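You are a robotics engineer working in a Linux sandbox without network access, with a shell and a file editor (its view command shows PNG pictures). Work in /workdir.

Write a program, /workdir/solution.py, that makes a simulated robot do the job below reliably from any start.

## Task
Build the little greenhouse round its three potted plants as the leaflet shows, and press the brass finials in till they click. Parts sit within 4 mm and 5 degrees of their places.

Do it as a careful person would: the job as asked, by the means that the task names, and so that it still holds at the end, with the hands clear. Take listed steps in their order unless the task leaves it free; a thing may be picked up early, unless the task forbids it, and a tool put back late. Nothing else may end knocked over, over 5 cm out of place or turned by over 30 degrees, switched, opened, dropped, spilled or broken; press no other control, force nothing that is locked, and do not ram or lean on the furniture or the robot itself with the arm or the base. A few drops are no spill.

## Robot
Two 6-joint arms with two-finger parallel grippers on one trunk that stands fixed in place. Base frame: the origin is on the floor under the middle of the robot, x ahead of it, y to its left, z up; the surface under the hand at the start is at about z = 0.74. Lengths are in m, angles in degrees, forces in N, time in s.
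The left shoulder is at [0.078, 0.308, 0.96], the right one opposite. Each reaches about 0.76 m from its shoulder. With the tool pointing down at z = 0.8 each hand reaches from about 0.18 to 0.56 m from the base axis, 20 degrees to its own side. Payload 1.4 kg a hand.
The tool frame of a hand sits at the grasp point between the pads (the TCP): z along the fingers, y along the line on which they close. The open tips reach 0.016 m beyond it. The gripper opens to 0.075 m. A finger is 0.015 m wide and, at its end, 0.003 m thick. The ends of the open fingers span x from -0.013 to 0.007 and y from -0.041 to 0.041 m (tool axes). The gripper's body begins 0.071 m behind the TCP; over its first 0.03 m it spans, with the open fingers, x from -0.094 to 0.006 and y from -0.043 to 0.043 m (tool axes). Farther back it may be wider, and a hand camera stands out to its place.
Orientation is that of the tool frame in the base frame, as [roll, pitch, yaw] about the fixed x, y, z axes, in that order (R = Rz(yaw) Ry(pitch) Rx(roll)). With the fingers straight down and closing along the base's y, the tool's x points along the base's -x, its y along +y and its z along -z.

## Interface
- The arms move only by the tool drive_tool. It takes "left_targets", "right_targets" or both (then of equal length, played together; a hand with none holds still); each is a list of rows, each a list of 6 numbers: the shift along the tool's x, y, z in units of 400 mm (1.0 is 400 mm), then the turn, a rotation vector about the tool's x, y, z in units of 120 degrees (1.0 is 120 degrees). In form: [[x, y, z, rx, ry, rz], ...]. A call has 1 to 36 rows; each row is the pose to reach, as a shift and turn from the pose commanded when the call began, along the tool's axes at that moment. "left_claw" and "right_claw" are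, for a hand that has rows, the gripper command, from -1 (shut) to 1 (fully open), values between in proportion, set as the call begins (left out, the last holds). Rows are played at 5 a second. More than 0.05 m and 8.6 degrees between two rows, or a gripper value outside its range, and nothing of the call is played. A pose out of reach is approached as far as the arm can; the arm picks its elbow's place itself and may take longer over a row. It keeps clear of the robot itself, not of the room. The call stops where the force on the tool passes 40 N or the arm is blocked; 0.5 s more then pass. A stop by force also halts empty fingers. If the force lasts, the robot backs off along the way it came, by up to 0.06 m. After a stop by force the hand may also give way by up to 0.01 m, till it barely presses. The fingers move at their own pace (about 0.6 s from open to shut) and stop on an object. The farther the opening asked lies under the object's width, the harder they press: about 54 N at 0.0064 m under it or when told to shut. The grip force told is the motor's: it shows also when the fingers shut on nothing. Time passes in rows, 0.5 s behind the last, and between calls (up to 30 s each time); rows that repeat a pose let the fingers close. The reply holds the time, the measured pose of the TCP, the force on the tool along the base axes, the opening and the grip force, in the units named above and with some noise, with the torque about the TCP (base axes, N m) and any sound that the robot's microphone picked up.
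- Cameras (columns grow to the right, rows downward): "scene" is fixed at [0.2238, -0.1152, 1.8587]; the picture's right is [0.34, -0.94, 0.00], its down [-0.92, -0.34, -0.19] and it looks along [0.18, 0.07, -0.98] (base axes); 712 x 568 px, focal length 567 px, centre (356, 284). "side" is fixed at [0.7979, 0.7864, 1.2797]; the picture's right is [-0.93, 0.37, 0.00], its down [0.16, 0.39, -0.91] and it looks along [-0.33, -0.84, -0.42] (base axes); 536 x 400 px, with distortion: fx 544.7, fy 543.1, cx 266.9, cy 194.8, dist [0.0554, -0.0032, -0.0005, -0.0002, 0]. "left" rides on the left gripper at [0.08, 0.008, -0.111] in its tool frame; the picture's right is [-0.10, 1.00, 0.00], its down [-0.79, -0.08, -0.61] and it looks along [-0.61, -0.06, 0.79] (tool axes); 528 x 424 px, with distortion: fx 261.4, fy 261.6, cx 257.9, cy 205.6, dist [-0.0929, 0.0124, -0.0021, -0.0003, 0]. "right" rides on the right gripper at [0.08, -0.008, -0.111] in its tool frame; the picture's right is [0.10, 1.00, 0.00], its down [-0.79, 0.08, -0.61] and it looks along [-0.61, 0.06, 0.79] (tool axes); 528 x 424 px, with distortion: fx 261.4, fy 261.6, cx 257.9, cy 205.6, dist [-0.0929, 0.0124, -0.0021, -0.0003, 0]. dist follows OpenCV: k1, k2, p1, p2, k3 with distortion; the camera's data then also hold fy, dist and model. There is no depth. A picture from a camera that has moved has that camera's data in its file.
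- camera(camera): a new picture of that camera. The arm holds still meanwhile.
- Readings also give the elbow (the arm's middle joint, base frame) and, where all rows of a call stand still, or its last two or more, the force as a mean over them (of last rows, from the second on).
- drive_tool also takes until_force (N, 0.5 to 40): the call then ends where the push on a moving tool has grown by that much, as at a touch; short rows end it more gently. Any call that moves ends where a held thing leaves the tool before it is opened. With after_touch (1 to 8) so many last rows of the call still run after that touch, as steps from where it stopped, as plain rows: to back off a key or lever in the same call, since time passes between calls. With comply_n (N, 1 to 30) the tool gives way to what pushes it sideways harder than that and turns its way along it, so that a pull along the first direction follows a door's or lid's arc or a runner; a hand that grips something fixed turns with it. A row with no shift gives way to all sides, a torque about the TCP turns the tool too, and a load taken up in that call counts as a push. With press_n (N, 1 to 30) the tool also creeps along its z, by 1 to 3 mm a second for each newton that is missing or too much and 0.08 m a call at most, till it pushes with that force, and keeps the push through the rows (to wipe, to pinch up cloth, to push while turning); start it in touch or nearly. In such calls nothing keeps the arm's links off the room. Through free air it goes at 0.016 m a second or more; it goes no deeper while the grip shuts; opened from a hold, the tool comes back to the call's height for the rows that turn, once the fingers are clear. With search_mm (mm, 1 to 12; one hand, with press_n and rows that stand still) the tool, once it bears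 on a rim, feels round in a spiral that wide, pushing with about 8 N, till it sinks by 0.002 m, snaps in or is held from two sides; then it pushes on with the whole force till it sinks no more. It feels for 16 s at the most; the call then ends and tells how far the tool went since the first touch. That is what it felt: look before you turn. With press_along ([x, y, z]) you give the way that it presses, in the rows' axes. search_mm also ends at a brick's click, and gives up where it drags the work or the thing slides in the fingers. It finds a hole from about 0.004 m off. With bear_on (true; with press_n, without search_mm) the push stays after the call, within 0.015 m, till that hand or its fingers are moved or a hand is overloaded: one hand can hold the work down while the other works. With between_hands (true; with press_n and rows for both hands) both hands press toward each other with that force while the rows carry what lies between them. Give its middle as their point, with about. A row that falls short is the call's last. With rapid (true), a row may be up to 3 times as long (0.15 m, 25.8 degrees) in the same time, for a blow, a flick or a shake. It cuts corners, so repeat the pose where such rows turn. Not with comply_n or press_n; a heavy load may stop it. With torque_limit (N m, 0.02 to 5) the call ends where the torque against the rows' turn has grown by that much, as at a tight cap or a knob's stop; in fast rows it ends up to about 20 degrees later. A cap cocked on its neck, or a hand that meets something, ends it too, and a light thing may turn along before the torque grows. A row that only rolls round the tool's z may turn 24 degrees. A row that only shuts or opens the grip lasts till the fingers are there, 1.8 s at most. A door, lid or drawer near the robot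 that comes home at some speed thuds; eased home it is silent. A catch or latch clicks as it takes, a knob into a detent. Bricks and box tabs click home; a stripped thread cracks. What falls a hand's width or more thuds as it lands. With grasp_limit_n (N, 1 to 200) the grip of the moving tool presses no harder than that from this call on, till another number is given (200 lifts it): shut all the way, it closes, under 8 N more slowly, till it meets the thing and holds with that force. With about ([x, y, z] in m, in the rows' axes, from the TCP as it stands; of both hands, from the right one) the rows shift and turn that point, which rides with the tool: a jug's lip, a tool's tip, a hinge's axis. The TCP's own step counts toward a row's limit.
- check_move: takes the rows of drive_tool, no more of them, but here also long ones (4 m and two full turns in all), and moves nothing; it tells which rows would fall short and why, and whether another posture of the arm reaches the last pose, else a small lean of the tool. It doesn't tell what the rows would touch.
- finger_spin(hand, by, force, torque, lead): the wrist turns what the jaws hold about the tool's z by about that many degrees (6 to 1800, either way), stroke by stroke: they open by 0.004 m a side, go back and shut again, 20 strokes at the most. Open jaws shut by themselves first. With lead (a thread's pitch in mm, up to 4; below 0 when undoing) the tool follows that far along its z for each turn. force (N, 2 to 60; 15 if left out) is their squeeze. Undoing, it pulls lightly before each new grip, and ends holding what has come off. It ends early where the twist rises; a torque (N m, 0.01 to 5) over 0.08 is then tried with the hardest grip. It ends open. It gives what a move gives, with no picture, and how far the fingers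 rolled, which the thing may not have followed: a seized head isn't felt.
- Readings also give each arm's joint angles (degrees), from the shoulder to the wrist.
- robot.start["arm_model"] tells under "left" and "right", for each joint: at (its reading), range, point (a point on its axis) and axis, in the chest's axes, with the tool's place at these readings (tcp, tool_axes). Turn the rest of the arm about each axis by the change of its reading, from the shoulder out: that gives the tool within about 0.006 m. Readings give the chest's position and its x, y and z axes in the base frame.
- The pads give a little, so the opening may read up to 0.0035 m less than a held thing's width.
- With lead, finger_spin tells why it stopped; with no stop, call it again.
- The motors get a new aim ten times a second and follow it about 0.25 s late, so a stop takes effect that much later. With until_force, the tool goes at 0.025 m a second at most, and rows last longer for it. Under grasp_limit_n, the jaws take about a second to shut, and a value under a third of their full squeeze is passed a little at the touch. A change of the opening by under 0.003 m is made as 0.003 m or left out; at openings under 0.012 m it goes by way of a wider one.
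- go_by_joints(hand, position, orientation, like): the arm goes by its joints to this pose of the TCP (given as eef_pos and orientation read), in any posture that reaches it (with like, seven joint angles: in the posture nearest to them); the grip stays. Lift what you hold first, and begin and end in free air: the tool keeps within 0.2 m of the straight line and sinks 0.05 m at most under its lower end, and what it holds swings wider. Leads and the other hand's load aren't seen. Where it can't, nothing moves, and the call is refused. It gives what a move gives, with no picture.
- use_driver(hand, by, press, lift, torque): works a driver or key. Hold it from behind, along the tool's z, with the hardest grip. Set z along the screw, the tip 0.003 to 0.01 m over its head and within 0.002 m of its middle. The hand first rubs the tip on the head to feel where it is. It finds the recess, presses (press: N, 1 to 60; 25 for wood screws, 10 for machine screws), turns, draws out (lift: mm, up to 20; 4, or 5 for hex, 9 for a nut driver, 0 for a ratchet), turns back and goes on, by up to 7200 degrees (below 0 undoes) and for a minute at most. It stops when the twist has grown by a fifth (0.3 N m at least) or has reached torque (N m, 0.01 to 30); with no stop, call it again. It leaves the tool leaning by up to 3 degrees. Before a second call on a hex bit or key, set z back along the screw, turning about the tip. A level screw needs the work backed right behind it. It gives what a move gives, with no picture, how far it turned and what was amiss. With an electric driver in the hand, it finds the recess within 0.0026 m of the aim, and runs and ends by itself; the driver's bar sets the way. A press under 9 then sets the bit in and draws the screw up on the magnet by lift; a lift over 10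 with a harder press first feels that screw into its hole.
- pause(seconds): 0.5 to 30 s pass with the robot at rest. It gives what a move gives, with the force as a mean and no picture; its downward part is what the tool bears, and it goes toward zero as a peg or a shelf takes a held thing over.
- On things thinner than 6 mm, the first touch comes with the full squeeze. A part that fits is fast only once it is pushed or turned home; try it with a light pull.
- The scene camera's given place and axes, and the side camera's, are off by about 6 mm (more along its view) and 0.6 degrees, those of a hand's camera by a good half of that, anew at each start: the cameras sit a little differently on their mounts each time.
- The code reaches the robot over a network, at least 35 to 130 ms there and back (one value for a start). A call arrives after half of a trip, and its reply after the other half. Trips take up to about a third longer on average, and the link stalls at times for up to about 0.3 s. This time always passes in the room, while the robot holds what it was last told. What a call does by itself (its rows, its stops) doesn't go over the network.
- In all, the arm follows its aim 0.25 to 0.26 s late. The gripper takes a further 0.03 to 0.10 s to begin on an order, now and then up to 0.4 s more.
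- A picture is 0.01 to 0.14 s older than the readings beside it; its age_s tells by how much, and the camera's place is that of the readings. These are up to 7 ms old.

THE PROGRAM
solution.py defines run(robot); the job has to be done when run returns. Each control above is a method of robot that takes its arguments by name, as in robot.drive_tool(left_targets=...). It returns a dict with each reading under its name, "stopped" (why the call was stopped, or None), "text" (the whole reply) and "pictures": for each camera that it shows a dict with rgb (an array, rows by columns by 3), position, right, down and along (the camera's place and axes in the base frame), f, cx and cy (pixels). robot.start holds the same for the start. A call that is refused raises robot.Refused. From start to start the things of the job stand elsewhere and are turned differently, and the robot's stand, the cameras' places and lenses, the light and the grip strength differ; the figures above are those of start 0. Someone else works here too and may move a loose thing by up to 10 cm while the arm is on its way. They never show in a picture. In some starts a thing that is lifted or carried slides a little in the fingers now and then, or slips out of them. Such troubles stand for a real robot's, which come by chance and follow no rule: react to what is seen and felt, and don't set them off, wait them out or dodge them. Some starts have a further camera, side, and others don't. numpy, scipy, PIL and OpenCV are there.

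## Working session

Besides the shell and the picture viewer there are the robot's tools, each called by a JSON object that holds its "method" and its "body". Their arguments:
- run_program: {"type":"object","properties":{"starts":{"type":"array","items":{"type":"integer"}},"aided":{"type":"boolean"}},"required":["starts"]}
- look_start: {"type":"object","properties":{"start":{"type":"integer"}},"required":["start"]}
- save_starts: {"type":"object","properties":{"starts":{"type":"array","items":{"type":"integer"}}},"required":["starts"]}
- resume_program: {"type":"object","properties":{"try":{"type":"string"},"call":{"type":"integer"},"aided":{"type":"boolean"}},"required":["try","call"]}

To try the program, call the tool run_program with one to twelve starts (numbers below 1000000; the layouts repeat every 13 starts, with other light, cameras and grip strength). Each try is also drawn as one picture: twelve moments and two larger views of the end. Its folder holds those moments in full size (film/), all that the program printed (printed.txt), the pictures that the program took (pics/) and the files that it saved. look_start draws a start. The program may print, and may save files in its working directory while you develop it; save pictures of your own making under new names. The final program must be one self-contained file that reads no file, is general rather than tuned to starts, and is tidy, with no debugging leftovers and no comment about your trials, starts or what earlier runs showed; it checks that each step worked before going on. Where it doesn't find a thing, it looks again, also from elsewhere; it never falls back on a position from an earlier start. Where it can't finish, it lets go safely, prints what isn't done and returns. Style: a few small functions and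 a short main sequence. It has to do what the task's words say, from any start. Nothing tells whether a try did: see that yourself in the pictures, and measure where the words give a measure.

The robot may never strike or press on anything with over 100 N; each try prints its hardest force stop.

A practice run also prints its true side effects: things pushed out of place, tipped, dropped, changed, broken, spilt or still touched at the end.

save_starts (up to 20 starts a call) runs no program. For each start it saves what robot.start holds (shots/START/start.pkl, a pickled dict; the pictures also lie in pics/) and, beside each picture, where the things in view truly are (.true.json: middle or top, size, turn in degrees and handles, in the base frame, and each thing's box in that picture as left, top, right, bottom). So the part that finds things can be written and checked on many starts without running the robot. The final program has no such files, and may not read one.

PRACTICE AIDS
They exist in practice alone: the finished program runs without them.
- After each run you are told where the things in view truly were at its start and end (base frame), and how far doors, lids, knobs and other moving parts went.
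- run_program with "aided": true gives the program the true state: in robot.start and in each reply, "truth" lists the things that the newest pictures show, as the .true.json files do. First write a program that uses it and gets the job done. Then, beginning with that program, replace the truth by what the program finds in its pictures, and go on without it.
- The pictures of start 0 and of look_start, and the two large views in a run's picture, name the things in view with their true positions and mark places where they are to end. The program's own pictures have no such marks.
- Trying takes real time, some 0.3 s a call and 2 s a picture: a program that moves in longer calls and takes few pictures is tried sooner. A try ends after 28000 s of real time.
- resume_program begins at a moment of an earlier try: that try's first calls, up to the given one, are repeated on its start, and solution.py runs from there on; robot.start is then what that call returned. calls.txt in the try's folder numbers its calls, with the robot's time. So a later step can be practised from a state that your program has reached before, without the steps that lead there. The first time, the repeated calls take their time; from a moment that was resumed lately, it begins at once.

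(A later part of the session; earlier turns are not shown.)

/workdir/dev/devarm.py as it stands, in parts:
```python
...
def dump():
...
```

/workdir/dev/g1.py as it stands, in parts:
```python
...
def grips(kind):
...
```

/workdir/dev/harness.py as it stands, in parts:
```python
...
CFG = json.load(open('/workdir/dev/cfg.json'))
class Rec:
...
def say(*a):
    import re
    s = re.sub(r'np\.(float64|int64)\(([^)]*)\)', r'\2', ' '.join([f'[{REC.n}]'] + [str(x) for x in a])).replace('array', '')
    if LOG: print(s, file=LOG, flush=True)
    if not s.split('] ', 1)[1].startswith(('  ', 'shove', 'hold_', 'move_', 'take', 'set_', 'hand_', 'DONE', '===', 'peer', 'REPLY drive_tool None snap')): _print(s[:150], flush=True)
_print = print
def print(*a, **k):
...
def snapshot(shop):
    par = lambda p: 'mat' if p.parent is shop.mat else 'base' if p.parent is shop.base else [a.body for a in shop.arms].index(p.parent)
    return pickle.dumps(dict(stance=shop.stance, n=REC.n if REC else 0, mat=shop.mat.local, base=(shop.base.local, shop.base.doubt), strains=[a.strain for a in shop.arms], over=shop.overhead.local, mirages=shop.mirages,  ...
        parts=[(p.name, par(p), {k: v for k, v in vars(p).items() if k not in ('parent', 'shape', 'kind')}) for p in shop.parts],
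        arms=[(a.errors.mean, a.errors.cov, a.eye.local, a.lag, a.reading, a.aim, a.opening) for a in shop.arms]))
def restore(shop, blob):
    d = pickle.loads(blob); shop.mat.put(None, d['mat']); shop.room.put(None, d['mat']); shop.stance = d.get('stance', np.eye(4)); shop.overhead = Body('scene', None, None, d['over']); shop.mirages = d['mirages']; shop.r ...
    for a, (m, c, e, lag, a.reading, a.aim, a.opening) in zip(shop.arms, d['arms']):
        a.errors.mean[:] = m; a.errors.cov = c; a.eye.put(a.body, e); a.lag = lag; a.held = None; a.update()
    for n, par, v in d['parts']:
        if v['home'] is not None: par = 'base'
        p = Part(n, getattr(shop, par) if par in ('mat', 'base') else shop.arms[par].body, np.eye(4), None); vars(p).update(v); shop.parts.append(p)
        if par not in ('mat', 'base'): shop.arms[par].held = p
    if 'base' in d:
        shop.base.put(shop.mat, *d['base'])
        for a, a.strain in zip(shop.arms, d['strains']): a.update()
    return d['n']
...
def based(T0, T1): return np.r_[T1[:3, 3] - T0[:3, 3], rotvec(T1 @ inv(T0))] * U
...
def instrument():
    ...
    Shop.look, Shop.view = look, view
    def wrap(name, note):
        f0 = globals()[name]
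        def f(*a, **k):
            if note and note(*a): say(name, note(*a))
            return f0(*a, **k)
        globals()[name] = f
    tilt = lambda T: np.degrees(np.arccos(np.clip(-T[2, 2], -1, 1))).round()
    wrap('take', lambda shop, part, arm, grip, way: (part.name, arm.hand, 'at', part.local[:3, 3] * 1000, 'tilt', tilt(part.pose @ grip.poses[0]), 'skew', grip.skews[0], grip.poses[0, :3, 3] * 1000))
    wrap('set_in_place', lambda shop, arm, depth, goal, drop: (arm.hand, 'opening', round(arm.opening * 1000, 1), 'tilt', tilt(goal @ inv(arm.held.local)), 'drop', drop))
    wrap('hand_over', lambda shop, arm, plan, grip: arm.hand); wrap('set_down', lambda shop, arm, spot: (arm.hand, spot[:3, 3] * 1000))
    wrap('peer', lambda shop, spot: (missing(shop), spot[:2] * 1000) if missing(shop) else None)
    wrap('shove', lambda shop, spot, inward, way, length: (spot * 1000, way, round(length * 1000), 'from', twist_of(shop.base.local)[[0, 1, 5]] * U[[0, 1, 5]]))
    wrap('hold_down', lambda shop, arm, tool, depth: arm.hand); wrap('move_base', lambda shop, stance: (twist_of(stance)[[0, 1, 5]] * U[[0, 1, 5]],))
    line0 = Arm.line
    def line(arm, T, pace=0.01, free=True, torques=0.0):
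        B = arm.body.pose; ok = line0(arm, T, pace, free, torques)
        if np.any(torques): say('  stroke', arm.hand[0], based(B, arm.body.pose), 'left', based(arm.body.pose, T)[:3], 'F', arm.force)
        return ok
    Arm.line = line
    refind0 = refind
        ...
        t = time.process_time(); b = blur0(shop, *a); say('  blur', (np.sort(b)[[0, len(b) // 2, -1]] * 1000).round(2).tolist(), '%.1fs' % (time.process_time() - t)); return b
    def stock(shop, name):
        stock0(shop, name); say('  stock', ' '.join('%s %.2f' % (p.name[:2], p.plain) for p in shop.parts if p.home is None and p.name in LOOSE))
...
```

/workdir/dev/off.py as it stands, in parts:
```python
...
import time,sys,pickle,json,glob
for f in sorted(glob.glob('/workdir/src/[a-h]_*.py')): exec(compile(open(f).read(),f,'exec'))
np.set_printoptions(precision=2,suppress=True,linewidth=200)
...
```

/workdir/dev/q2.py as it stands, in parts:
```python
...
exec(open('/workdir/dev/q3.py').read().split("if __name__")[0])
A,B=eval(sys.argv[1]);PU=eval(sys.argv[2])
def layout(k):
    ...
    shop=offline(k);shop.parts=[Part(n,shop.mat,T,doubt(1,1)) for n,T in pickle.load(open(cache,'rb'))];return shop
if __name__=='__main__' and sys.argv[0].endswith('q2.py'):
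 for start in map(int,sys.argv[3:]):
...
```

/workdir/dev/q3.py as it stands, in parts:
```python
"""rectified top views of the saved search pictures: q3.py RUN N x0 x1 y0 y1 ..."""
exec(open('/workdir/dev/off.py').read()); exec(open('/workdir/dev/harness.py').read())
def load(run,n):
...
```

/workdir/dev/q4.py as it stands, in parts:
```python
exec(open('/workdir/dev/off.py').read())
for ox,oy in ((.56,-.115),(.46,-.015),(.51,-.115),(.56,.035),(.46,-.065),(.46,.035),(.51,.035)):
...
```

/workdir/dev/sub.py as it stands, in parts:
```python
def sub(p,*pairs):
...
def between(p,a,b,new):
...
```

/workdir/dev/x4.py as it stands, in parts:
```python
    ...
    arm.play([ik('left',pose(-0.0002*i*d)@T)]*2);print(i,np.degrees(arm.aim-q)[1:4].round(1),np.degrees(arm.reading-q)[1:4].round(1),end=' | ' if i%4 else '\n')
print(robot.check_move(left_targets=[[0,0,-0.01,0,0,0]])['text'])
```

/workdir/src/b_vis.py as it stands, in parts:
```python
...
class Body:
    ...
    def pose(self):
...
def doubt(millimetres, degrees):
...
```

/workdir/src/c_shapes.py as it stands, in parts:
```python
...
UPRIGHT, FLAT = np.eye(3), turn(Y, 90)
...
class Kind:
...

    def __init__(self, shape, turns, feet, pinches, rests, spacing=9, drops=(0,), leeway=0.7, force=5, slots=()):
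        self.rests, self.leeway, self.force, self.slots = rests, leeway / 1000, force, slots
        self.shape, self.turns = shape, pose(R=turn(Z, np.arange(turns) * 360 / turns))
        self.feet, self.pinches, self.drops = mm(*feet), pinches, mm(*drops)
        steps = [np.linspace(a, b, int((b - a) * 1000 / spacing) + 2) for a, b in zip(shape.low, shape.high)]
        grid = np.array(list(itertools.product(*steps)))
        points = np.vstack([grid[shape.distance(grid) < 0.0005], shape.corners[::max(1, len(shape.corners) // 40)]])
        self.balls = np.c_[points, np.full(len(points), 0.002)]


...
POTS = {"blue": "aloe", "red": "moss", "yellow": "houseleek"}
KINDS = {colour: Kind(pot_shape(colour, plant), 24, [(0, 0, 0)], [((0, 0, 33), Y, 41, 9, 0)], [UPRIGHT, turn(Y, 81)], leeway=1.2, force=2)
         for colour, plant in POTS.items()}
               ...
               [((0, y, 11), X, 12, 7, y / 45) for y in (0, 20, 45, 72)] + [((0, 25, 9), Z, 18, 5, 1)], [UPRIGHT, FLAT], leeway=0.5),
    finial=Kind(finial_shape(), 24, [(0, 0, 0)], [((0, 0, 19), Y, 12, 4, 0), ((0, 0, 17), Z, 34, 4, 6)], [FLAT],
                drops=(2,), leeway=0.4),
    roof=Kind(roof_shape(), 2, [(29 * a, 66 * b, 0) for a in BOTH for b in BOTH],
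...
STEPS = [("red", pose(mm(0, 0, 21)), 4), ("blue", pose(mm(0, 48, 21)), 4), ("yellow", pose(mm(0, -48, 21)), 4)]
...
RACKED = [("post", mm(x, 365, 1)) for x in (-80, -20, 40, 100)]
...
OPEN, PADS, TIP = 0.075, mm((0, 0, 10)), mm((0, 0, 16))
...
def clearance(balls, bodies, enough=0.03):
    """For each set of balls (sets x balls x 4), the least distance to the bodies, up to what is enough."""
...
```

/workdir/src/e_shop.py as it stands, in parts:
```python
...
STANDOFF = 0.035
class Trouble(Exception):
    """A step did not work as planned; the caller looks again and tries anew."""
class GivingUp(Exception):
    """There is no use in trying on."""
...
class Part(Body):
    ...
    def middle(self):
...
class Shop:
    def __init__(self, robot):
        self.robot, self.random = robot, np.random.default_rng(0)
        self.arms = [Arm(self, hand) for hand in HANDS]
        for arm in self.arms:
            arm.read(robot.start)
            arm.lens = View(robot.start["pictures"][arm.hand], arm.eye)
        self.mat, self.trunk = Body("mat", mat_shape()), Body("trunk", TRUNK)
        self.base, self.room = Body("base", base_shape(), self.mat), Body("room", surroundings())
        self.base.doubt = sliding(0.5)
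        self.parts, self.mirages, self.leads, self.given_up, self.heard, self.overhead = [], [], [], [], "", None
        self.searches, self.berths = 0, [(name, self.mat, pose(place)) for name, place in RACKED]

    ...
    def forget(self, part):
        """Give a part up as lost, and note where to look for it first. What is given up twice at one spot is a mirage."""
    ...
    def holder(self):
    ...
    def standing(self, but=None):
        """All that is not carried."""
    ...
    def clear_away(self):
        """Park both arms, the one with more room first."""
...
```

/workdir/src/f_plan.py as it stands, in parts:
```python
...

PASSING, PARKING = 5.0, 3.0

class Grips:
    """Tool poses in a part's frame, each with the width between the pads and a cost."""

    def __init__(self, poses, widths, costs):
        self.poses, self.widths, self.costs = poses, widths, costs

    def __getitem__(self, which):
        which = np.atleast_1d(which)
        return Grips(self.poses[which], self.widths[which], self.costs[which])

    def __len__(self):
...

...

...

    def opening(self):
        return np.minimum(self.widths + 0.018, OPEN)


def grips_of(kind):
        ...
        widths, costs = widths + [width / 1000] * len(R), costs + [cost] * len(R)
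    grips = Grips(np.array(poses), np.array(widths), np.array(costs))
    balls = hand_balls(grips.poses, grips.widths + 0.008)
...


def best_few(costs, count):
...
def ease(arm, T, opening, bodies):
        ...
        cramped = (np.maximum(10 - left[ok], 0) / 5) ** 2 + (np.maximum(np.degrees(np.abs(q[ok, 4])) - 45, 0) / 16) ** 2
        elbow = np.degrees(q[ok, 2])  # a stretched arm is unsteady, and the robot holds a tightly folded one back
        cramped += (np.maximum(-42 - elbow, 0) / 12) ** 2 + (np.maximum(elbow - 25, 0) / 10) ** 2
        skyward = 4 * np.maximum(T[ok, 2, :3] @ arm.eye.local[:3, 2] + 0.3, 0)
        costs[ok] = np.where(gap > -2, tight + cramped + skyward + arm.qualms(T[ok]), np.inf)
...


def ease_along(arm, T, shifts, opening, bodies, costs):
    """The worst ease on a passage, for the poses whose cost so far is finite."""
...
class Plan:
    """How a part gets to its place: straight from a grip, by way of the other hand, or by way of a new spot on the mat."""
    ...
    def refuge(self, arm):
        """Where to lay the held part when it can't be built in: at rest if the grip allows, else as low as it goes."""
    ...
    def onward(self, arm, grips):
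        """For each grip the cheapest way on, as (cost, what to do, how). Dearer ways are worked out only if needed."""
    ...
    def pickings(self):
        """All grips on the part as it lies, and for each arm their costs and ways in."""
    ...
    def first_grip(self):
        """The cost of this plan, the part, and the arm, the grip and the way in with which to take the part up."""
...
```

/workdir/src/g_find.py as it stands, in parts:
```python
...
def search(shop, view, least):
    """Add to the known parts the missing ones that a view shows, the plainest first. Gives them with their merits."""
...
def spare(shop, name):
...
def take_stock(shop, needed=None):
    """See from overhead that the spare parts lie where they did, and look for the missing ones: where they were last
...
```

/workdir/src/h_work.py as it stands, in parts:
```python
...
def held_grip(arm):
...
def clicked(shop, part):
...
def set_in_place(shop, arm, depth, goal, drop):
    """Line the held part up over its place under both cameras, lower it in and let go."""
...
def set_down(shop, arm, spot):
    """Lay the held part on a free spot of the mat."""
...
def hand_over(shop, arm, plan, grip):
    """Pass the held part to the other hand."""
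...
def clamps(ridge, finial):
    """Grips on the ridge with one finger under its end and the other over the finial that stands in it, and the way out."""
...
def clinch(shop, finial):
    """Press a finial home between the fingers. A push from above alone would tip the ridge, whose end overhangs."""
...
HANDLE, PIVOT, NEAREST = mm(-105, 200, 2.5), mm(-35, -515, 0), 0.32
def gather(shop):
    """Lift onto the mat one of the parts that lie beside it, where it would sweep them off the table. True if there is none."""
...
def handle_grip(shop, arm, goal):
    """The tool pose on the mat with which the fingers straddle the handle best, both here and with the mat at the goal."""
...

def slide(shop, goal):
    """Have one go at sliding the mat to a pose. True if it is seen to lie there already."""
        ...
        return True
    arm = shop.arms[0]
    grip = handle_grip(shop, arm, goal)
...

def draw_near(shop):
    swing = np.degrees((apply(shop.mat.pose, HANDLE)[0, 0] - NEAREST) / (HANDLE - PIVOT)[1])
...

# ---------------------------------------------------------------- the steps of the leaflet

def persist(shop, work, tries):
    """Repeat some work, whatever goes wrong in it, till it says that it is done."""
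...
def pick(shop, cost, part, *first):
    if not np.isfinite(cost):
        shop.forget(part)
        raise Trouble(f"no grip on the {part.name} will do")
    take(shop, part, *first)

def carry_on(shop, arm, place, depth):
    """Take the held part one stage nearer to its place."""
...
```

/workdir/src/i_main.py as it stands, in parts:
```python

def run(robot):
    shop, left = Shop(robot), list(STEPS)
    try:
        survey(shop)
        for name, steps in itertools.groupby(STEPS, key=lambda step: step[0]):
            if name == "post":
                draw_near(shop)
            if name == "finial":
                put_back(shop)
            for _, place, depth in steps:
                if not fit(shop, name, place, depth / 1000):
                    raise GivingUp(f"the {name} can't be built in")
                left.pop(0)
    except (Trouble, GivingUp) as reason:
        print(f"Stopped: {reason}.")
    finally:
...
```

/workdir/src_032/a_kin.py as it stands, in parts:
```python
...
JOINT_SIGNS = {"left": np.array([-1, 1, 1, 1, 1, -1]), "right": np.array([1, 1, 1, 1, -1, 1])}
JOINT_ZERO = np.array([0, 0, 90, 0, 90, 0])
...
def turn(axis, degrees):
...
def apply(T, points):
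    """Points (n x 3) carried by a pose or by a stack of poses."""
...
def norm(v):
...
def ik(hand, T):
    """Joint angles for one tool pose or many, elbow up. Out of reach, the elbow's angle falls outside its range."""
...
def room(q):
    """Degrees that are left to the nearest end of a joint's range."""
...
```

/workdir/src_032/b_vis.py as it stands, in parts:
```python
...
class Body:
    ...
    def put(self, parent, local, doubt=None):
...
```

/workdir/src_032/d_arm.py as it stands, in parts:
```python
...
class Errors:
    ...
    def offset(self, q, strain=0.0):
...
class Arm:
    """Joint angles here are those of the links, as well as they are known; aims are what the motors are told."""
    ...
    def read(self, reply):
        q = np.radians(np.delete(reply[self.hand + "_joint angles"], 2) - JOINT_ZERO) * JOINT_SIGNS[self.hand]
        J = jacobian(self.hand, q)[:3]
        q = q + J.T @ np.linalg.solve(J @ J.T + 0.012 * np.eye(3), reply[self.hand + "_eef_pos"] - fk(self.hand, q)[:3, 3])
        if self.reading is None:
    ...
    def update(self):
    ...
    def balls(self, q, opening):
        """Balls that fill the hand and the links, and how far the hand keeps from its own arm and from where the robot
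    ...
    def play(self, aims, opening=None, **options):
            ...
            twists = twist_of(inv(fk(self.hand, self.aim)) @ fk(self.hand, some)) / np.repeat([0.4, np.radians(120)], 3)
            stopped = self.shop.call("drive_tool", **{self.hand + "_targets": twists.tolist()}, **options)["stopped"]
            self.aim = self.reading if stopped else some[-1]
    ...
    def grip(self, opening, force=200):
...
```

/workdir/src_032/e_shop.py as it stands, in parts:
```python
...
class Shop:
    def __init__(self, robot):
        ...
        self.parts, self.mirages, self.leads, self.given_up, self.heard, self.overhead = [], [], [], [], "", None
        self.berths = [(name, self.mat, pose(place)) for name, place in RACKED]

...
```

```bash
cd /workdir; cat > dev/q11.py <<'E'
src=open('/workdir/dev/q2.py').read();sys_argv=__import__('sys').argv;exec(src.replace('A,B=eval(sys.argv[1]);PU=eval(sys.argv[2])','').split("if __name__=='__main__' and sys.argv[0].endswith('q2")[0])
for k in map(int,sys.argv[1:]):
    shop=layout(k)
    for part in [p for p in shop.parts if p.name=='finial' and apply(p.local,p.shape.middle)[0,0]<-.19]:
        plan=Plan(shop,part,np.eye(4),0);grips,opts=plan.pickings();print('L',k,(apply(part.local,part.shape.middle)[0]*1000).round(),'axis',part.local[:3,2].round(2),'base',part.middle().round(3))
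        for arm,costs,ways in opts:
            for i in best_few(costs+grips.costs,1):
                T=pose(.003*Z)@part.pose@grips.poses[i];q=arm.ik(T[None]);balls,own=arm.balls(q,grips.opening()[i:i+1])
                gs={b.name:round(1000*float(clearance(balls,[b])[0]),1) for b in plan.bodies if clearance(balls,[b])[0]<.01}
                print('   ',arm.hand,'%.1f+%.0f'%(costs[i],grips.costs[i]),'z',T[:3,2].round(2),'x',T[:3,0].round(2),np.degrees(q[0]).round(),'own %.0f'%(own[0]*1000),gs)
E
python dev/q11.py 12 7 10 5 9 1 0
```

```text
L 12 [-224.  194.   -3.] axis [ 0.2  1.  -0. ] base [0.3 0.2 0.7]
    left 18.7+6 z [ 0.4 -0.1 -0.9] x [-0.9  0.2 -0.4] [-25.  19.  51.  -2.   4. -11.] own 16 {'mat': -1.9, 'room': 3.6, 'gable': 8.4}
    right 15.4+6 z [ 0.6 -0.1 -0.8] x [-0.8  0.2 -0.6] [ 68.  76. -56.  62. -37.  78.] own -2 {'mat': -0.5, 'room': 3.1}
L 7 [-229.  198.   -3.] axis [-0.1  1.  -0. ] base [0.3 0.1 0.7]
    left 1.6+6 z [ 0.1  0.  -1. ] x [-1.  -0.1 -0.1] [-30.  30.  30.  24.   4. -34.] own 36 {'mat': 3.3, 'room': 4.4, 'gable': 5.7}
    right 1.0+6 z [ 0.3  0.  -1. ] x [-1.  -0.1 -0.3] [ 58.  63. -33.  50. -12.  53.] own 22 {'mat': 4.5, 'room': 4.0}
L 10 [-256.  382.   -3.] axis [0.2 1.  0. ] base [0.3 0.4 0.7]
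    left 1.2+0 z [-0.  -0.3 -1. ] x [-0.2 -0.9  0.3] [ 39.  37.  26.  39. -10. -41.] own 36 {'room': 3.7}
L 5 [-208.  309.    6.] axis [ 0.2 -1.   0. ] base [0.3 0.3 0.8]
    left 5.9+0 z [ 0. -0. -1.] x [-0.2  1.  -0. ] [-12.  18.  48.  24.  -0.  68.] own 36 {'mat': 4.9, 'gable': 8.9}
L 9 [-197.  263.    6.] axis [-0.6  0.8 -0. ] base [0.3 0.3 0.8]
    left 21.9+0 z [ 0.1 -0.1 -1. ] x [-0.6  0.8 -0.1] [-4.  9. 59. 16. -6. 47.] own 5 {'mat': 2.7, 'gable': -1.2}
L 9 [-195.  170.    6.] axis [ 0.7  0.7 -0. ] base [0.3 0.2 0.8]
    left 10.3+0 z [-0.1 -0.1 -1. ] x [ 0.7  0.7 -0.1] [-29.  12.  56.  25.  -7. 109.] own 7 {'mat': 4.4, 'gable': 5.9}
L 1 [-199.  288.    6.] axis [-1.  0. -0.] base [0.3 0.3 0.8]
    left 14.9+6 z [-0.  -0.5 -0.9] x [-0.  -0.9  0.5] [ 26.  28.  53.  24. -27. -60.] own 36 {'mat': 2.7, 'gable': -0.1}
    right 12.4+6 z [ 0.   0.5 -0.9] x [-0.  -0.9 -0.5] [ 69.  74. -53.  40.  10. -18.] own 36 {'mat': 3.4, 'gable': -1.8, 'red': 8.4}
L 0 [-200.  252.    6.] axis [0.9 0.4 0. ] base [0.4 0.1 0.8]
    left 3.1+0 z [ 0.5  0.2 -0.9] x [-0.8 -0.4 -0.5] [-36.  25.  38.  11.  26. -58.] own 36 {'mat': 3.4, 'gable': 5.2}
    right 1.3+0 z [ 0.5  0.2 -0.9] x [-0.8 -0.4 -0.5] [ 58.  53. -12.  23. -15.  29.] own 36 {'mat': 3.4, 'gable': 5.2}
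```

```bash
cd /workdir; cat > dev/q12.py <<'E'
exec(open('/workdir/dev/off.py').read());import re
notes={};ok=[]
for f in sorted(glob.glob('/workdir/runs/0[23]*/log.pkl')):
    try: L=pickle.load(open(f,'rb'))
    except: continue
    for n,name,k,r in L:
        if name!='drive_tool': continue
        h='left' if 'left_targets' in k else 'right';q=(np.delete(r[h+'_joint angles'],2)-JOINT_ZERO)*JOINT_SIGNS[h]
        m=re.search(r'out of reach[^\n]*',r['text'])
        if m: notes.setdefault(re.sub(r'[\d.]+','#',m.group(0))[:130],[]).append((f.split('/')[-2],n,h[0],q.round().astype(int).tolist(),np.round(r[h+'_eef_pos'],2).tolist()))
        elif q[2]>35: ok.append(q)
for t,v in notes.items():
    print(len(v),t)
    for x in v[::max(1,len(v)//5)][:6]: print('    ',*x)
ok=np.array(ok);print(len(ok),'fine with folded elbow; by q3 bin: count, min q4')
for a in range(35,85,10): s=ok[(ok[:,2]>=a)&(ok[:,2]<a+10)];print(a,len(s),s[:,3].min(initial=99).round())
E
python dev/q12.py
```

```text
5 out of reach, approached as far as the arm can: row # (row #: joint # at its end (# is at the shoulder); short by # m and # degree
     020_start1 834 r [60, 49, 12, -88, -72, -18] [0.45, 0.06, 0.96]
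     023_start4 69 r [-46, 11, -30, 85, -1, 2] [0.3, -0.54, 1.12]
     023_start4 109 r [-48, 11, -31, 85, 0, 2] [0.29, -0.56, 1.12]
     023_start4 145 r [-18, 2, -20, 86, -3, -9] [0.34, -0.41, 1.12]
     023_start4 181 r [52, -1, -8, 85, 18, -34] [0.2, -0.07, 1.08]
34 out of reach, approached as far as the arm can: row # (row #: the arm would meet the robot's body; short by # m and # degrees)
     023_start4 42 r [54, 4, 48, 22, 7, -33] [0.22, -0.08, 0.83]
     023_start4 52 r [55, 2, 48, 28, 6, -33] [0.21, -0.1, 0.83]
     023_start4 90 r [55, -1, 47, 29, 7, -34] [0.21, -0.1, 0.84]
     023_start4 154 r [57, 0, 46, 27, 9, -32] [0.2, -0.08, 0.84]
     035_start9 60 l [-6, 13, 57, 20, 1, -92] [0.28, 0.23, 0.77]
     035_start9 72 l [-6, 13, 57, 20, 1, -92] [0.28, 0.23, 0.77]
1 out of reach, approached as far as the arm can: row # (row #: the arm can't take that pose from this posture; short by # m and # d
     029_start15 389 l [3, -22, -55, 80, -52, -96] [0.13, 0.15, 1.46]
10 out of reach, approached as far as the arm can: row # (row #: the arm would meet the other arm; short by # m and # degrees)
     032_start39 1436 r [32, 40, -11, 48, -46, -111] [0.55, -0.17, 0.95]
     032_start39 1438 r [32, 40, -11, 48, -47, -111] [0.55, -0.17, 0.95]
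     032_start39 1445 r [31, 39, -12, 50, -42, -111] [0.55, -0.17, 0.95]
     032_start39 1447 r [31, 39, -12, 50, -44, -111] [0.55, -0.17, 0.95]
     032_start39 1454 r [31, 39, -14, 52, -40, -111] [0.55, -0.17, 0.95]
1398 fine with folded elbow; by q3 bin: count, min q4
35 711 -78.0
45 363 -71.0
55 212 -82.0
65 49 -75.0
75 63 -81.0
```

```bash
cd /workdir; cat > /tmp/e4.py <<'E'
exec(open('/workdir/dev/sub.py').read())
S='/workdir/src/'
f=S+'f_plan.py'
sub(f,'''        elbow = np.degrees(q[ok, 2])  # a stretched arm is unsteady, and the robot holds a tightly folded one back
        cramped += (np.maximum(-42 - elbow, 0) / 12) ** 2 + (np.maximum(elbow - 25, 0) / 10) ** 2
''','''        cramped += (np.maximum(-42 - np.degrees(q[ok, 2]), 0) / 12) ** 2
''',
'''each with the width between the pads and a cost."""

    def __init__(self, poses, widths, costs):
        self.poses, self.widths, self.costs = poses, widths, costs''','''each with the width between the pads and a cost, and how much wider the fingers come."""

    def __init__(self, poses, widths, costs, spread=0.018):
        self.poses, self.widths, self.costs, self.spread = poses, widths, costs, spread''',
'self.widths[which], self.costs[which])','self.widths[which], self.costs[which], self.spread)',
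'self.widths + 0.018, OPEN','self.widths + self.spread, OPEN',
'np.array(widths), np.array(costs))','np.array(widths), np.array(costs), kind.spread)')
sub(S+'c_shapes.py','force=5, slots=()):','force=5, slots=(), spread=18):',
'self.rests, self.leeway, self.force, self.slots = rests, leeway / 1000, force, slots','self.rests, self.leeway, self.force, self.slots, self.spread = rests, leeway / 1000, force, slots, spread / 1000',
'''[((0, 0, 19), Y, 12, 4, 0), ((0, 0, 17), Z, 34, 4, 6)], [FLAT],
                drops=(2,), leeway=0.4)''','''[((0, 0, 19), Y, 12, 4, 0), ((0, 0, 1), Y, 4, 3.5, 4), ((0, 0, 17), Z, 34, 4, 6)],
                [FLAT], drops=(2,), leeway=0.4, spread=12)''')
f=S+'h_work.py'
between(f,'def slide(shop, goal):','    arm = shop.arms[0]','''def lies_at(shop, goal):
    return norm(apply(goal, HANDLE) - apply(shop.mat.pose, HANDLE))[0] < 0.012


def slide(shop, goal):
    """Have one go at sliding the mat to a pose. True if it is seen to lie there already."""
    take_stock(shop)
    if lies_at(shop, goal):
        return True
''')
between(f,'def draw_near(shop):','# ---------------------------------------------------------------- the steps','''def stands(shop):
    """The mat's pose as it lay at first, and drawn near."""
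    home = pose(-0.003 * X) @ shop.room.pose
    swing = np.degrees(max(apply(home, HANDLE)[0, 0] - NEAREST, 0) / (HANDLE - PIVOT)[1])
    return home, home @ pose(PIVOT, turn(Z, swing)) @ pose(-PIVOT)


def move_mat(shop, goal):
    return lies_at(shop, goal) or (persist(shop, lambda: gather(shop), 24) and persist(shop, lambda: slide(shop, goal), 5))


''')
between(f,'def carry_on(','','''class Step:
    """A step of the leaflet: a part of some name is to go to a place on the base."""

    def __init__(self, shop, name, place, depth):
        self.shop, self.name, self.place, self.depth = shop, name, place, depth / 1000
        self.searches = self.slides = 0

    def plan(self, part):
        return Plan(self.shop, part, self.place, self.depth)

    def best_pick(self):
        return min((self.plan(part).first_grip() for part in spare(self.shop, self.name)), key=lambda first: first[0])

    def best_stand(self):
        """Where the mat should lie: near for the posts and panes, and later where it is unless the step gets much easier."""
        mat, (home, near) = self.shop.mat, stands(self.shop)
        if self.name in POTS or self.name in ("post", "wide", "narrow"):
            return mat.local if self.name in POTS else near
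        here, there, cost = mat.local, home if lies_at(self.shop, near) else near, self.best_pick()[0]
        if cost < SLIDING:
            return here
        mat.local = there
        try:
            return there if self.best_pick()[0] + SLIDING < cost else here
        finally:
            mat.local = here

    def fetch(self):
        shop = self.shop
        take_stock(shop, self.name)
        if not spare(shop, self.name):
            self.searches += 1
            raise (Trouble if self.searches < 3 else GivingUp)(f"no {self.name} is in sight")
        if self.sitting():
            return
        if self.slides < 2 and not lies_at(shop, stand := self.best_stand()):
            self.slides += 1
            move_mat(shop, stand)
        pick(shop, *self.best_pick())

    def carry_on(self, arm):
        """Take the held part one stage nearer to its place."""
        plan = self.plan(arm.held)
        _, what, how = plan.onward(arm, held_grip(arm))[0]
        if what == "place":
            set_in_place(self.shop, arm, self.depth, *how)
        elif what == "pass":
            hand_over(self.shop, arm, plan, how)
        elif what or not arm.held.kind.slots:
            set_down(self.shop, arm, how if what else plan.refuge(arm))
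        else:
            raise Trouble(f"no way on is found for the {self.name} pane")

    def sitting(self):
        """The part that has been seen to sit at the place, if there is one, and which way round it does."""
        for part, goal in itertools.product(spare(self.shop, self.name), self.place @ KINDS[self.name].turns):
            off = norm(apply(part.local, part.shape.corners) - apply(goal, part.shape.corners)).max()
            if part.parent is self.shop.base and off < (0.008 if self.name == "finial" else 0.0036):
                return part, goal

    def advance(self):
        """Do the next thing that is called for. True once the part is built in."""
        if arm := self.shop.holder():
            self.carry_on(arm) if arm.held.name == self.name else gather(self.shop)
        elif not self.sitting():
            self.fetch()
        if not self.sitting():
            return False
        part, goal = self.sitting()
        if self.name == "finial" and not clicked(self.shop, part):
            clinch(self.shop, part)
        part.home = goal
        return True

    def do(self):
        self.shop.berths[len(RACKED):], self.shop.heard = [(self.name, self.shop.base, self.place)], ""
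        if not persist(self.shop, self.advance, 24):
            raise GivingUp(f"the {self.name} can't be built in")


def stand_down(shop):
    """Lay down whatever is still held, put the mat back, and take the hands away."""
    if persist(shop, lambda: not shop.holder() or gather(shop), 5) and not move_mat(shop, stands(shop)[0]):
        print("The mat is not back at its place.")
    persist(shop, lambda: shop.clear_away() or True, 4)
''')
sub(f,'''    if not np.isfinite(cost):
        shop.forget(part)
        raise Trouble(f"no grip''','''    if shop.holder():
        raise Trouble("a hand is not free")
    if not np.isfinite(cost):
        shop.forget(part)
        raise Trouble(f"no grip''')
sub(S+'f_plan.py','PASSING, PARKING = 5.0, 3.0','PASSING, PARKING, SLIDING = 5.0, 3.0, 5.0')
sub(S+'e_shop.py','self.searches, self.berths = 0, [','self.berths = [')
open(S+'i_main.py','w').write('''

def run(robot):
    shop, left = Shop(robot), list(STEPS)
    try:
        survey(shop)
        while left:
            Step(shop, *left[0]).do()
            left.pop(0)
    except (Trouble, GivingUp) as reason:
        print(f"Stopped: {reason}.")
    finally:
        stand_down(shop)
        print(f"Not built in: {', '.join(step[0] for step in left)}." if left else "The greenhouse is built.")
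''')
H='/workdir/dev/harness.py'
sub(H,'dict(stance=shop.stance,','dict(room=shop.room.local,',"shop.room.put(None, d['mat']); shop.stance = d.get('stance', np.eye(4));","shop.room.put(None, d.get('room', d['mat']));",
"'skew', grip.skews[0], ","'w', grip.widths[0] * 1000, ","('  ', 'shove', 'hold_', 'move_',","('  ', 'clinch', 'slide', 'move_',")
between(H,"    wrap('shove'","    line0 =","""    wrap('clinch', lambda shop, finial: (finial.local[:3, 3] * 1000,))
    wrap('move_mat', lambda shop, goal: (based(shop.mat.pose, goal),)); wrap('slide', lambda shop, goal: ('mat at', based(shop.room.pose, shop.mat.pose)[[0, 1, 5]], 'handle left', (apply(goal, HANDLE) - apply(shop.mat.pose, HANDLE))[0] * 1000))
    pick0 = pick
    def pick1(shop, cost, *a): say('  pick cost %.1f' % cost); return pick0(shop, cost, *a)
    grip0 = Arm.grip
    def grip1(arm, opening, force=200):
        T = arm.body.pose; ok = grip0(arm, opening, force)
        if opening == 0: say('  grip', force, 'op %.1f' % (arm.opening * 1000), based(T, arm.body.pose), 'q', np.degrees(arm.q).round())
        return ok
    globals()['pick'] = pick1; Arm.grip = grip1
""")
sub(H,"def stock(shop, name):","def stock(shop, name=None):")
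between(H,'def run(robot):','','''run0, survey0, do0 = run, survey, Step.do
def survey(shop):
    shop.views = []; globals()['SHOP'] = shop
    if REC.start['time'] > 0:
        import glob
        ds = [(f, pickle.load(open(f, 'rb'))) for f in sorted(glob.glob('/workdir/runs/*/step*.pkl'), reverse=True)]
        f, d = min(ds, key=lambda x: round(sum(norm(r[4] - a.reading) for r, a in zip(x[1]['arms'], shop.arms)), 2))
        print('resume', f); REC.n = restore(shop, pickle.dumps(d)); CFG['first'] = int(f.split('step')[-1][:2])
    else:
        survey0(shop)
        for a in shop.arms: say('  ', a.hand, 'offsets', np.degrees(a.errors.offset(a.reading)), 'stand', a.errors.mean[:6] * U, 'lag', np.degrees(a.lag).ravel())
    if CFG.get('extra'): globals().update(shop=shop); exec(open(CFG['extra']).read(), globals()); raise GivingUp('extra')
def do(step):
    i = next(i for i, s in enumerate(STEPS) if s[1] is step.place); shop = step.shop
    if i < CFG.get('first', 0) or i in CFG.get('skip', ()): return
    open(f'step{i:02d}_{REC.n}.pkl', 'wb').write(snapshot(shop)); say(f'=== {i} {step.name} t={REC.t:.0f} real={time.time() - T00:.0f}')
    if i >= CFG.get('until', 99): raise GivingUp('until')
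    do0(step)
    p = [p for p in shop.parts if p.home is not None and norm(p.home[:3, 3] - step.place[:3, 3]) < 1e-4][0]; say('DONE', step.name, based(p.home, p.local))
Step.do = do
def run(robot):
    global REC, T00
    REC = Rec(robot); instrument(); T00 = time.time()
    try: run0(REC)
    except Exception: traceback.print_exc(file=__import__('sys').stdout)
    finally: say('END', f't={REC.t:.0f} real={time.time() - T00:.0f}', 'mat', based(SHOP.room.pose, SHOP.mat.pose)[[0, 1, 5]]); pickle.dump(REC.log, open('log.pkl', 'wb'))
''')
E
python /tmp/e4.py; export OMP_NUM_THREADS=1; python dev/q11.py 12 7 10 1; cat > dev/q13.py <<'E'
src=open('/workdir/dev/q2.py').read();exec(src.replace('A,B=eval(sys.argv[1]);PU=eval(sys.argv[2])','').split("if __name__=='__main__' and sys.argv[0].endswith('q2")[0])
for k in (0,1,3,4,9):
  for st in (0,1):
    shop=layout(k);shop.parts=[];shop.mat.put(None,stands(shop)[st]);s=f'L{k} st{st}'
    for name,place,_ in STEPS[:15]: shop.parts.append(Part(name,shop.base,place,doubt(1,1)))
    ridge=shop.parts[-1]
    for name,place,_ in STEPS[15:17]:
        f=Part(name,shop.base,pose(.002*Z)@place,doubt(1,1));shop.parts.append(f);grips,ways=clamps(ridge,f);passage=[ways*d for d in (0,.012,STANDOFF,.05)]
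        for arm in shop.arms:
            c=ease_along(arm,ridge.pose@grips.poses,passage,grips.opening(),shop.standing(),np.zeros(len(grips)))+grips.costs;i=c.argmin()
            s+=f' | {arm.hand[0]} {c[i]:.1f} yaw{i//6*7.5:.0f} dip{(6,13,20)[i//2%3]} {np.degrees(arm.ik(ridge.pose@grips.poses[i])).round().astype(int)}'
    for name,place,_ in STEPS[17:]: shop.parts.append(Part(name,shop.base,place,doubt(1,1)))
    print(s,handle_grip(shop,shop.arms[0],stands(shop)[1-st])[:3,0].round(1))
E
python dev/q13.py
```

```text
Traceback (most recent call last):
  File "/workdir/dev/q11.py", line 1, in <module>
    src=open('/workdir/dev/q2.py').read();sys_argv=__import__('sys').argv;exec(src.replace('A,B=eval(sys.argv[1]);PU=eval(sys.argv[2])','').split("if __name__=='__main__' and sys.argv[0].endswith('q2")[0])
                                                                          ~~~~^^^^^^^^^^^^^^^^^^^^^^^^^^^^^^^^^^^^^^^^^^^^^^^^^^^^^^^^^^^^^^^^^^^^^^^^^^^^^^^^^^^^^^^^^^^^^^^^^^^^^^^^^^^^^^^^^^^^^^^^^^^^^^^
  File "<string>", line 2, in <module>
  File "<string>", line 2, in <module>
  File "<string>", line 121, in <module>
NameError: name 'run' is not defined
Traceback (most recent call last):
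  File "/workdir/dev/q13.py", line 1, in <module>
    src=open('/workdir/dev/q2.py').read();exec(src.replace('A,B=eval(sys.argv[1]);PU=eval(sys.argv[2])','').split("if __name__=='__main__' and sys.argv[0].endswith('q2")[0])
                                          ~~~~^^^^^^^^^^^^^^^^^^^^^^^^^^^^^^^^^^^^^^^^^^^^^^^^^^^^^^^^^^^^^^^^^^^^^^^^^^^^^^^^^^^^^^^^^^^^^^^^^^^^^^^^^^^^^^^^^^^^^^^^^^^^^^^
  File "<string>", line 2, in <module>
  File "<string>", line 2, in <module>
  File "<string>", line 121, in <module>
NameError: name 'run' is not defined
```

```bash
cd /workdir; sed -i 's/\[a-h\]_/[a-i]_/' dev/off.py; export OMP_NUM_THREADS=1; python dev/q11.py 12 7 10 1 2>&1 | tail -12; python dev/q13.py 2>&1 | tail -12
```

```text
L 12 [-224.  194.   -3.] axis [ 0.2  1.  -0. ] base [0.3 0.2 0.7]
    left 10.2+6 z [ 0.5 -0.1 -0.9] x [-0.8  0.2 -0.5] [-26.  17.  59. -15.   6. -11.] own 6 {'mat': -1.2, 'room': 3.4}
    right 13.4+6 z [ 0.4 -0.1 -0.9] x [ 0.9 -0.2  0.4] [ 71.  79. -56.  65. -22. -96.] own 33 {'mat': -1.8, 'room': 3.1, 'trunk': 4.0}
L 7 [-229.  198.   -3.] axis [-0.1  1.  -0. ] base [0.3 0.1 0.7]
    left 1.0+6 z [ 0.3  0.  -1. ] x [-1.  -0.1 -0.3] [-32.  26.  37.  14.   9. -35.] own 22 {'mat': 4.6, 'room': 4.0}
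    right 1.0+6 z [ 0.3  0.  -1. ] x [-1.  -0.1 -0.3] [ 58.  63. -33.  50. -12.  53.] own 22 {'mat': 4.6, 'room': 4.0}
L 10 [-256.  382.   -3.] axis [0.2 1.  0. ] base [0.3 0.4 0.7]
    left 0.6+0 z [ 0.  0. -1.] x [-0.2 -1.  -0. ] [ 33.  27.  38.  26.   0. -48.] own 36 {'room': 4.9}
    right 6.4+4 z [ 0.2  0.9 -0.3] x [-0.  -0.3 -1. ] [ 68.  89. -50. -24.  12.  -3.] own 36 {'room': 1.5, 'red': 7.3}
L 1 [-199.  288.    6.] axis [-1.  0. -0.] base [0.3 0.3 0.8]
    left 4.0+6 z [ 0.   0.4 -0.9] x [-0.  -0.9 -0.4] [ -15.   11.   58.   28.   22. -106.] own 36 {'mat': 3.6, 'gable': 1.2}
    right 6.2+6 z [ 0.   0.5 -0.9] x [-0.  -0.9 -0.5] [ 69.  74. -53.  40.  10. -18.] own 36 {'mat': 3.4, 'gable': 0.6, 'red': 8.4}
L0 st0 | l inf yaw0 dip6 [-54  62 -21 -31  54 -98] | r 0.9 yaw45 dip13 [   3   24   44  -51   41 -101] | l 0.5 yaw292 dip13 [-27  38  19 -40 -40 101] | r 1.8 yaw345 dip20 [ 45  44  -5  -4 -54 -59] [-0.  1. -0.]
L0 st1 | l inf yaw0 dip6 [ -64   58  -16  -20   74 -111] | r 1.3 yaw22 dip20 [ -4  11  52 -39  34  76] | l 0.5 yaw285 dip13 [-37  24  45 -55 -27  97] | r 1.7 yaw345 dip20 [ 54  25  28 -19 -53 -61] [-0.  1. -0.]
L1 st0 | l 3.0 yaw0 dip20 [-62  45  -6  -1  56  57] | r 0.5 yaw60 dip13 [  17   15   59  -56   42 -102] | l 0.5 yaw300 dip13 [-22  17  57 -57 -37 100] | r 2.9 yaw352 dip20 [ 61  45  -7   7 -61 -49] [-0.  1. -0.]
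L1 st1 | l 3.4 yaw0 dip20 [-64  45  -7   5  60  51] | r 0.6 yaw52 dip13 [ 21  12  65 -61  33 -99] | l 0.5 yaw292 dip13 [-21  14  61 -57 -42 102] | r 2.9 yaw352 dip20 [ 64  41   0   4 -61 -49] [-0.  1. -0.]
L3 st0 | l 2.2 yaw8 dip20 [-50  53 -20   1  53  62] | r 0.5 yaw60 dip13 [  19   31   31  -46   39 -101] | l 0.6 yaw308 dip13 [-12  27  39 -49 -39 101] | r 2.5 yaw0 dip13 [ 55  62 -29 -11 -53 -72] [-0.  1. -0.]
L3 st1 | l 3.6 yaw0 dip20 [-58  45  -8   8  61  49] | r 0.6 yaw52 dip13 [  22   21   50  -54   39 -101] | l 0.5 yaw292 dip13 [-16  12  63 -58 -40 101] | r 2.3 yaw352 dip20 [ 64  45  -6  -3 -55 -59] [-0.  1. -0.]
L4 st0 | l 3.2 yaw0 dip20 [-65  56 -27  11  58  54] | r 0.6 yaw52 dip13 [  11   11   64  -58   41 -101] | l 0.5 yaw292 dip13 [-27  21  49 -53 -40 101] | r 2.7 yaw352 dip20 [ 58  36   9  -4 -59 -54] [-0.  1. -0.]
L4 st1 | l 7.1 yaw0 dip20 [-67  56 -29  18  61  48] | r 0.6 yaw52 dip13 [  10    9   68  -58   43 -103] | l 0.5 yaw285 dip13 [-26  18  53 -53 -45 103] | r 2.7 yaw352 dip20 [ 61  32  15  -6 -59 -53] [-0.  1. -0.]
L9 st0 | l 2.8 yaw8 dip20 [-60  41   0   2  60  51] | r 0.5 yaw60 dip13 [ 26  18  55 -57  33 -99] | l 0.6 yaw308 dip13 [-17  13  63 -60 -34  99] | r 3.1 yaw0 dip20 [ 63  49 -13   3 -57 -56] [-0. -1. -0.]
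L9 st1 | l 3.2 yaw0 dip20 [-61  36  10  -6  58  55] | r 0.5 yaw60 dip13 [ 26  16  58 -58  35 -99] | l 0.5 yaw300 dip13 [-15   9  67 -59 -41 101] | r 3.5 yaw0 dip20 [ 66  45  -6   0 -57 -56] [-0. -1. -0.]
```

```bash
cd /workdir; sed -i 's/((0, 0, 1), Y, 4, 3.5, 4)/((0, 0, 0), Y, 4, 3.5, 4)/' src/c_shapes.py; export OMP_NUM_THREADS=1; python dev/q11.py 12 7 1 2>&1 | tail -9; echo '{"until":4}' > dev/cfg.json; python dev/build.py dev/harness.py; python -c "
import ast;ast.parse(open('solution.py').read())"; python -m pyflakes solution.py 2>/dev/null | head
```

```text
L 12 [-224.  194.   -3.] axis [ 0.2  1.  -0. ] base [0.3 0.2 0.7]
    left 2.7+4 z [-0.  -0.1 -1. ] x [ 0.2  1.  -0.1] [-30.  27.  35.  25.  -7.  72.] own 36 {'mat': 1.8, 'room': 4.9}
    right 13.4+6 z [ 0.4 -0.1 -0.9] x [ 0.9 -0.2  0.4] [ 71.  79. -56.  65. -22. -96.] own 33 {'mat': -1.8, 'room': 3.1, 'trunk': 4.0}
L 7 [-229.  198.   -3.] axis [-0.1  1.  -0. ] base [0.3 0.1 0.7]
    left 1.0+6 z [ 0.3  0.  -1. ] x [-1.  -0.1 -0.3] [-32.  26.  37.  14.   9. -35.] own 22 {'mat': 4.6, 'room': 4.0}
    right 1.0+6 z [ 0.3  0.  -1. ] x [-1.  -0.1 -0.3] [ 58.  63. -33.  50. -12.  53.] own 22 {'mat': 4.6, 'room': 4.0}
L 1 [-199.  288.    6.] axis [-1.  0. -0.] base [0.3 0.3 0.8]
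    left 4.0+6 z [ 0.   0.4 -0.9] x [-0.  -0.9 -0.4] [ -15.   11.   58.   28.   22. -106.] own 36 {'mat': 3.6, 'gable': 1.2}
    right 6.2+6 z [ 0.   0.5 -0.9] x [-0.  -0.9 -0.5] [ 69.  74. -53.  40.  10. -18.] own 36 {'mat': 3.4, 'gable': 0.6, 'red': 8.4}
```

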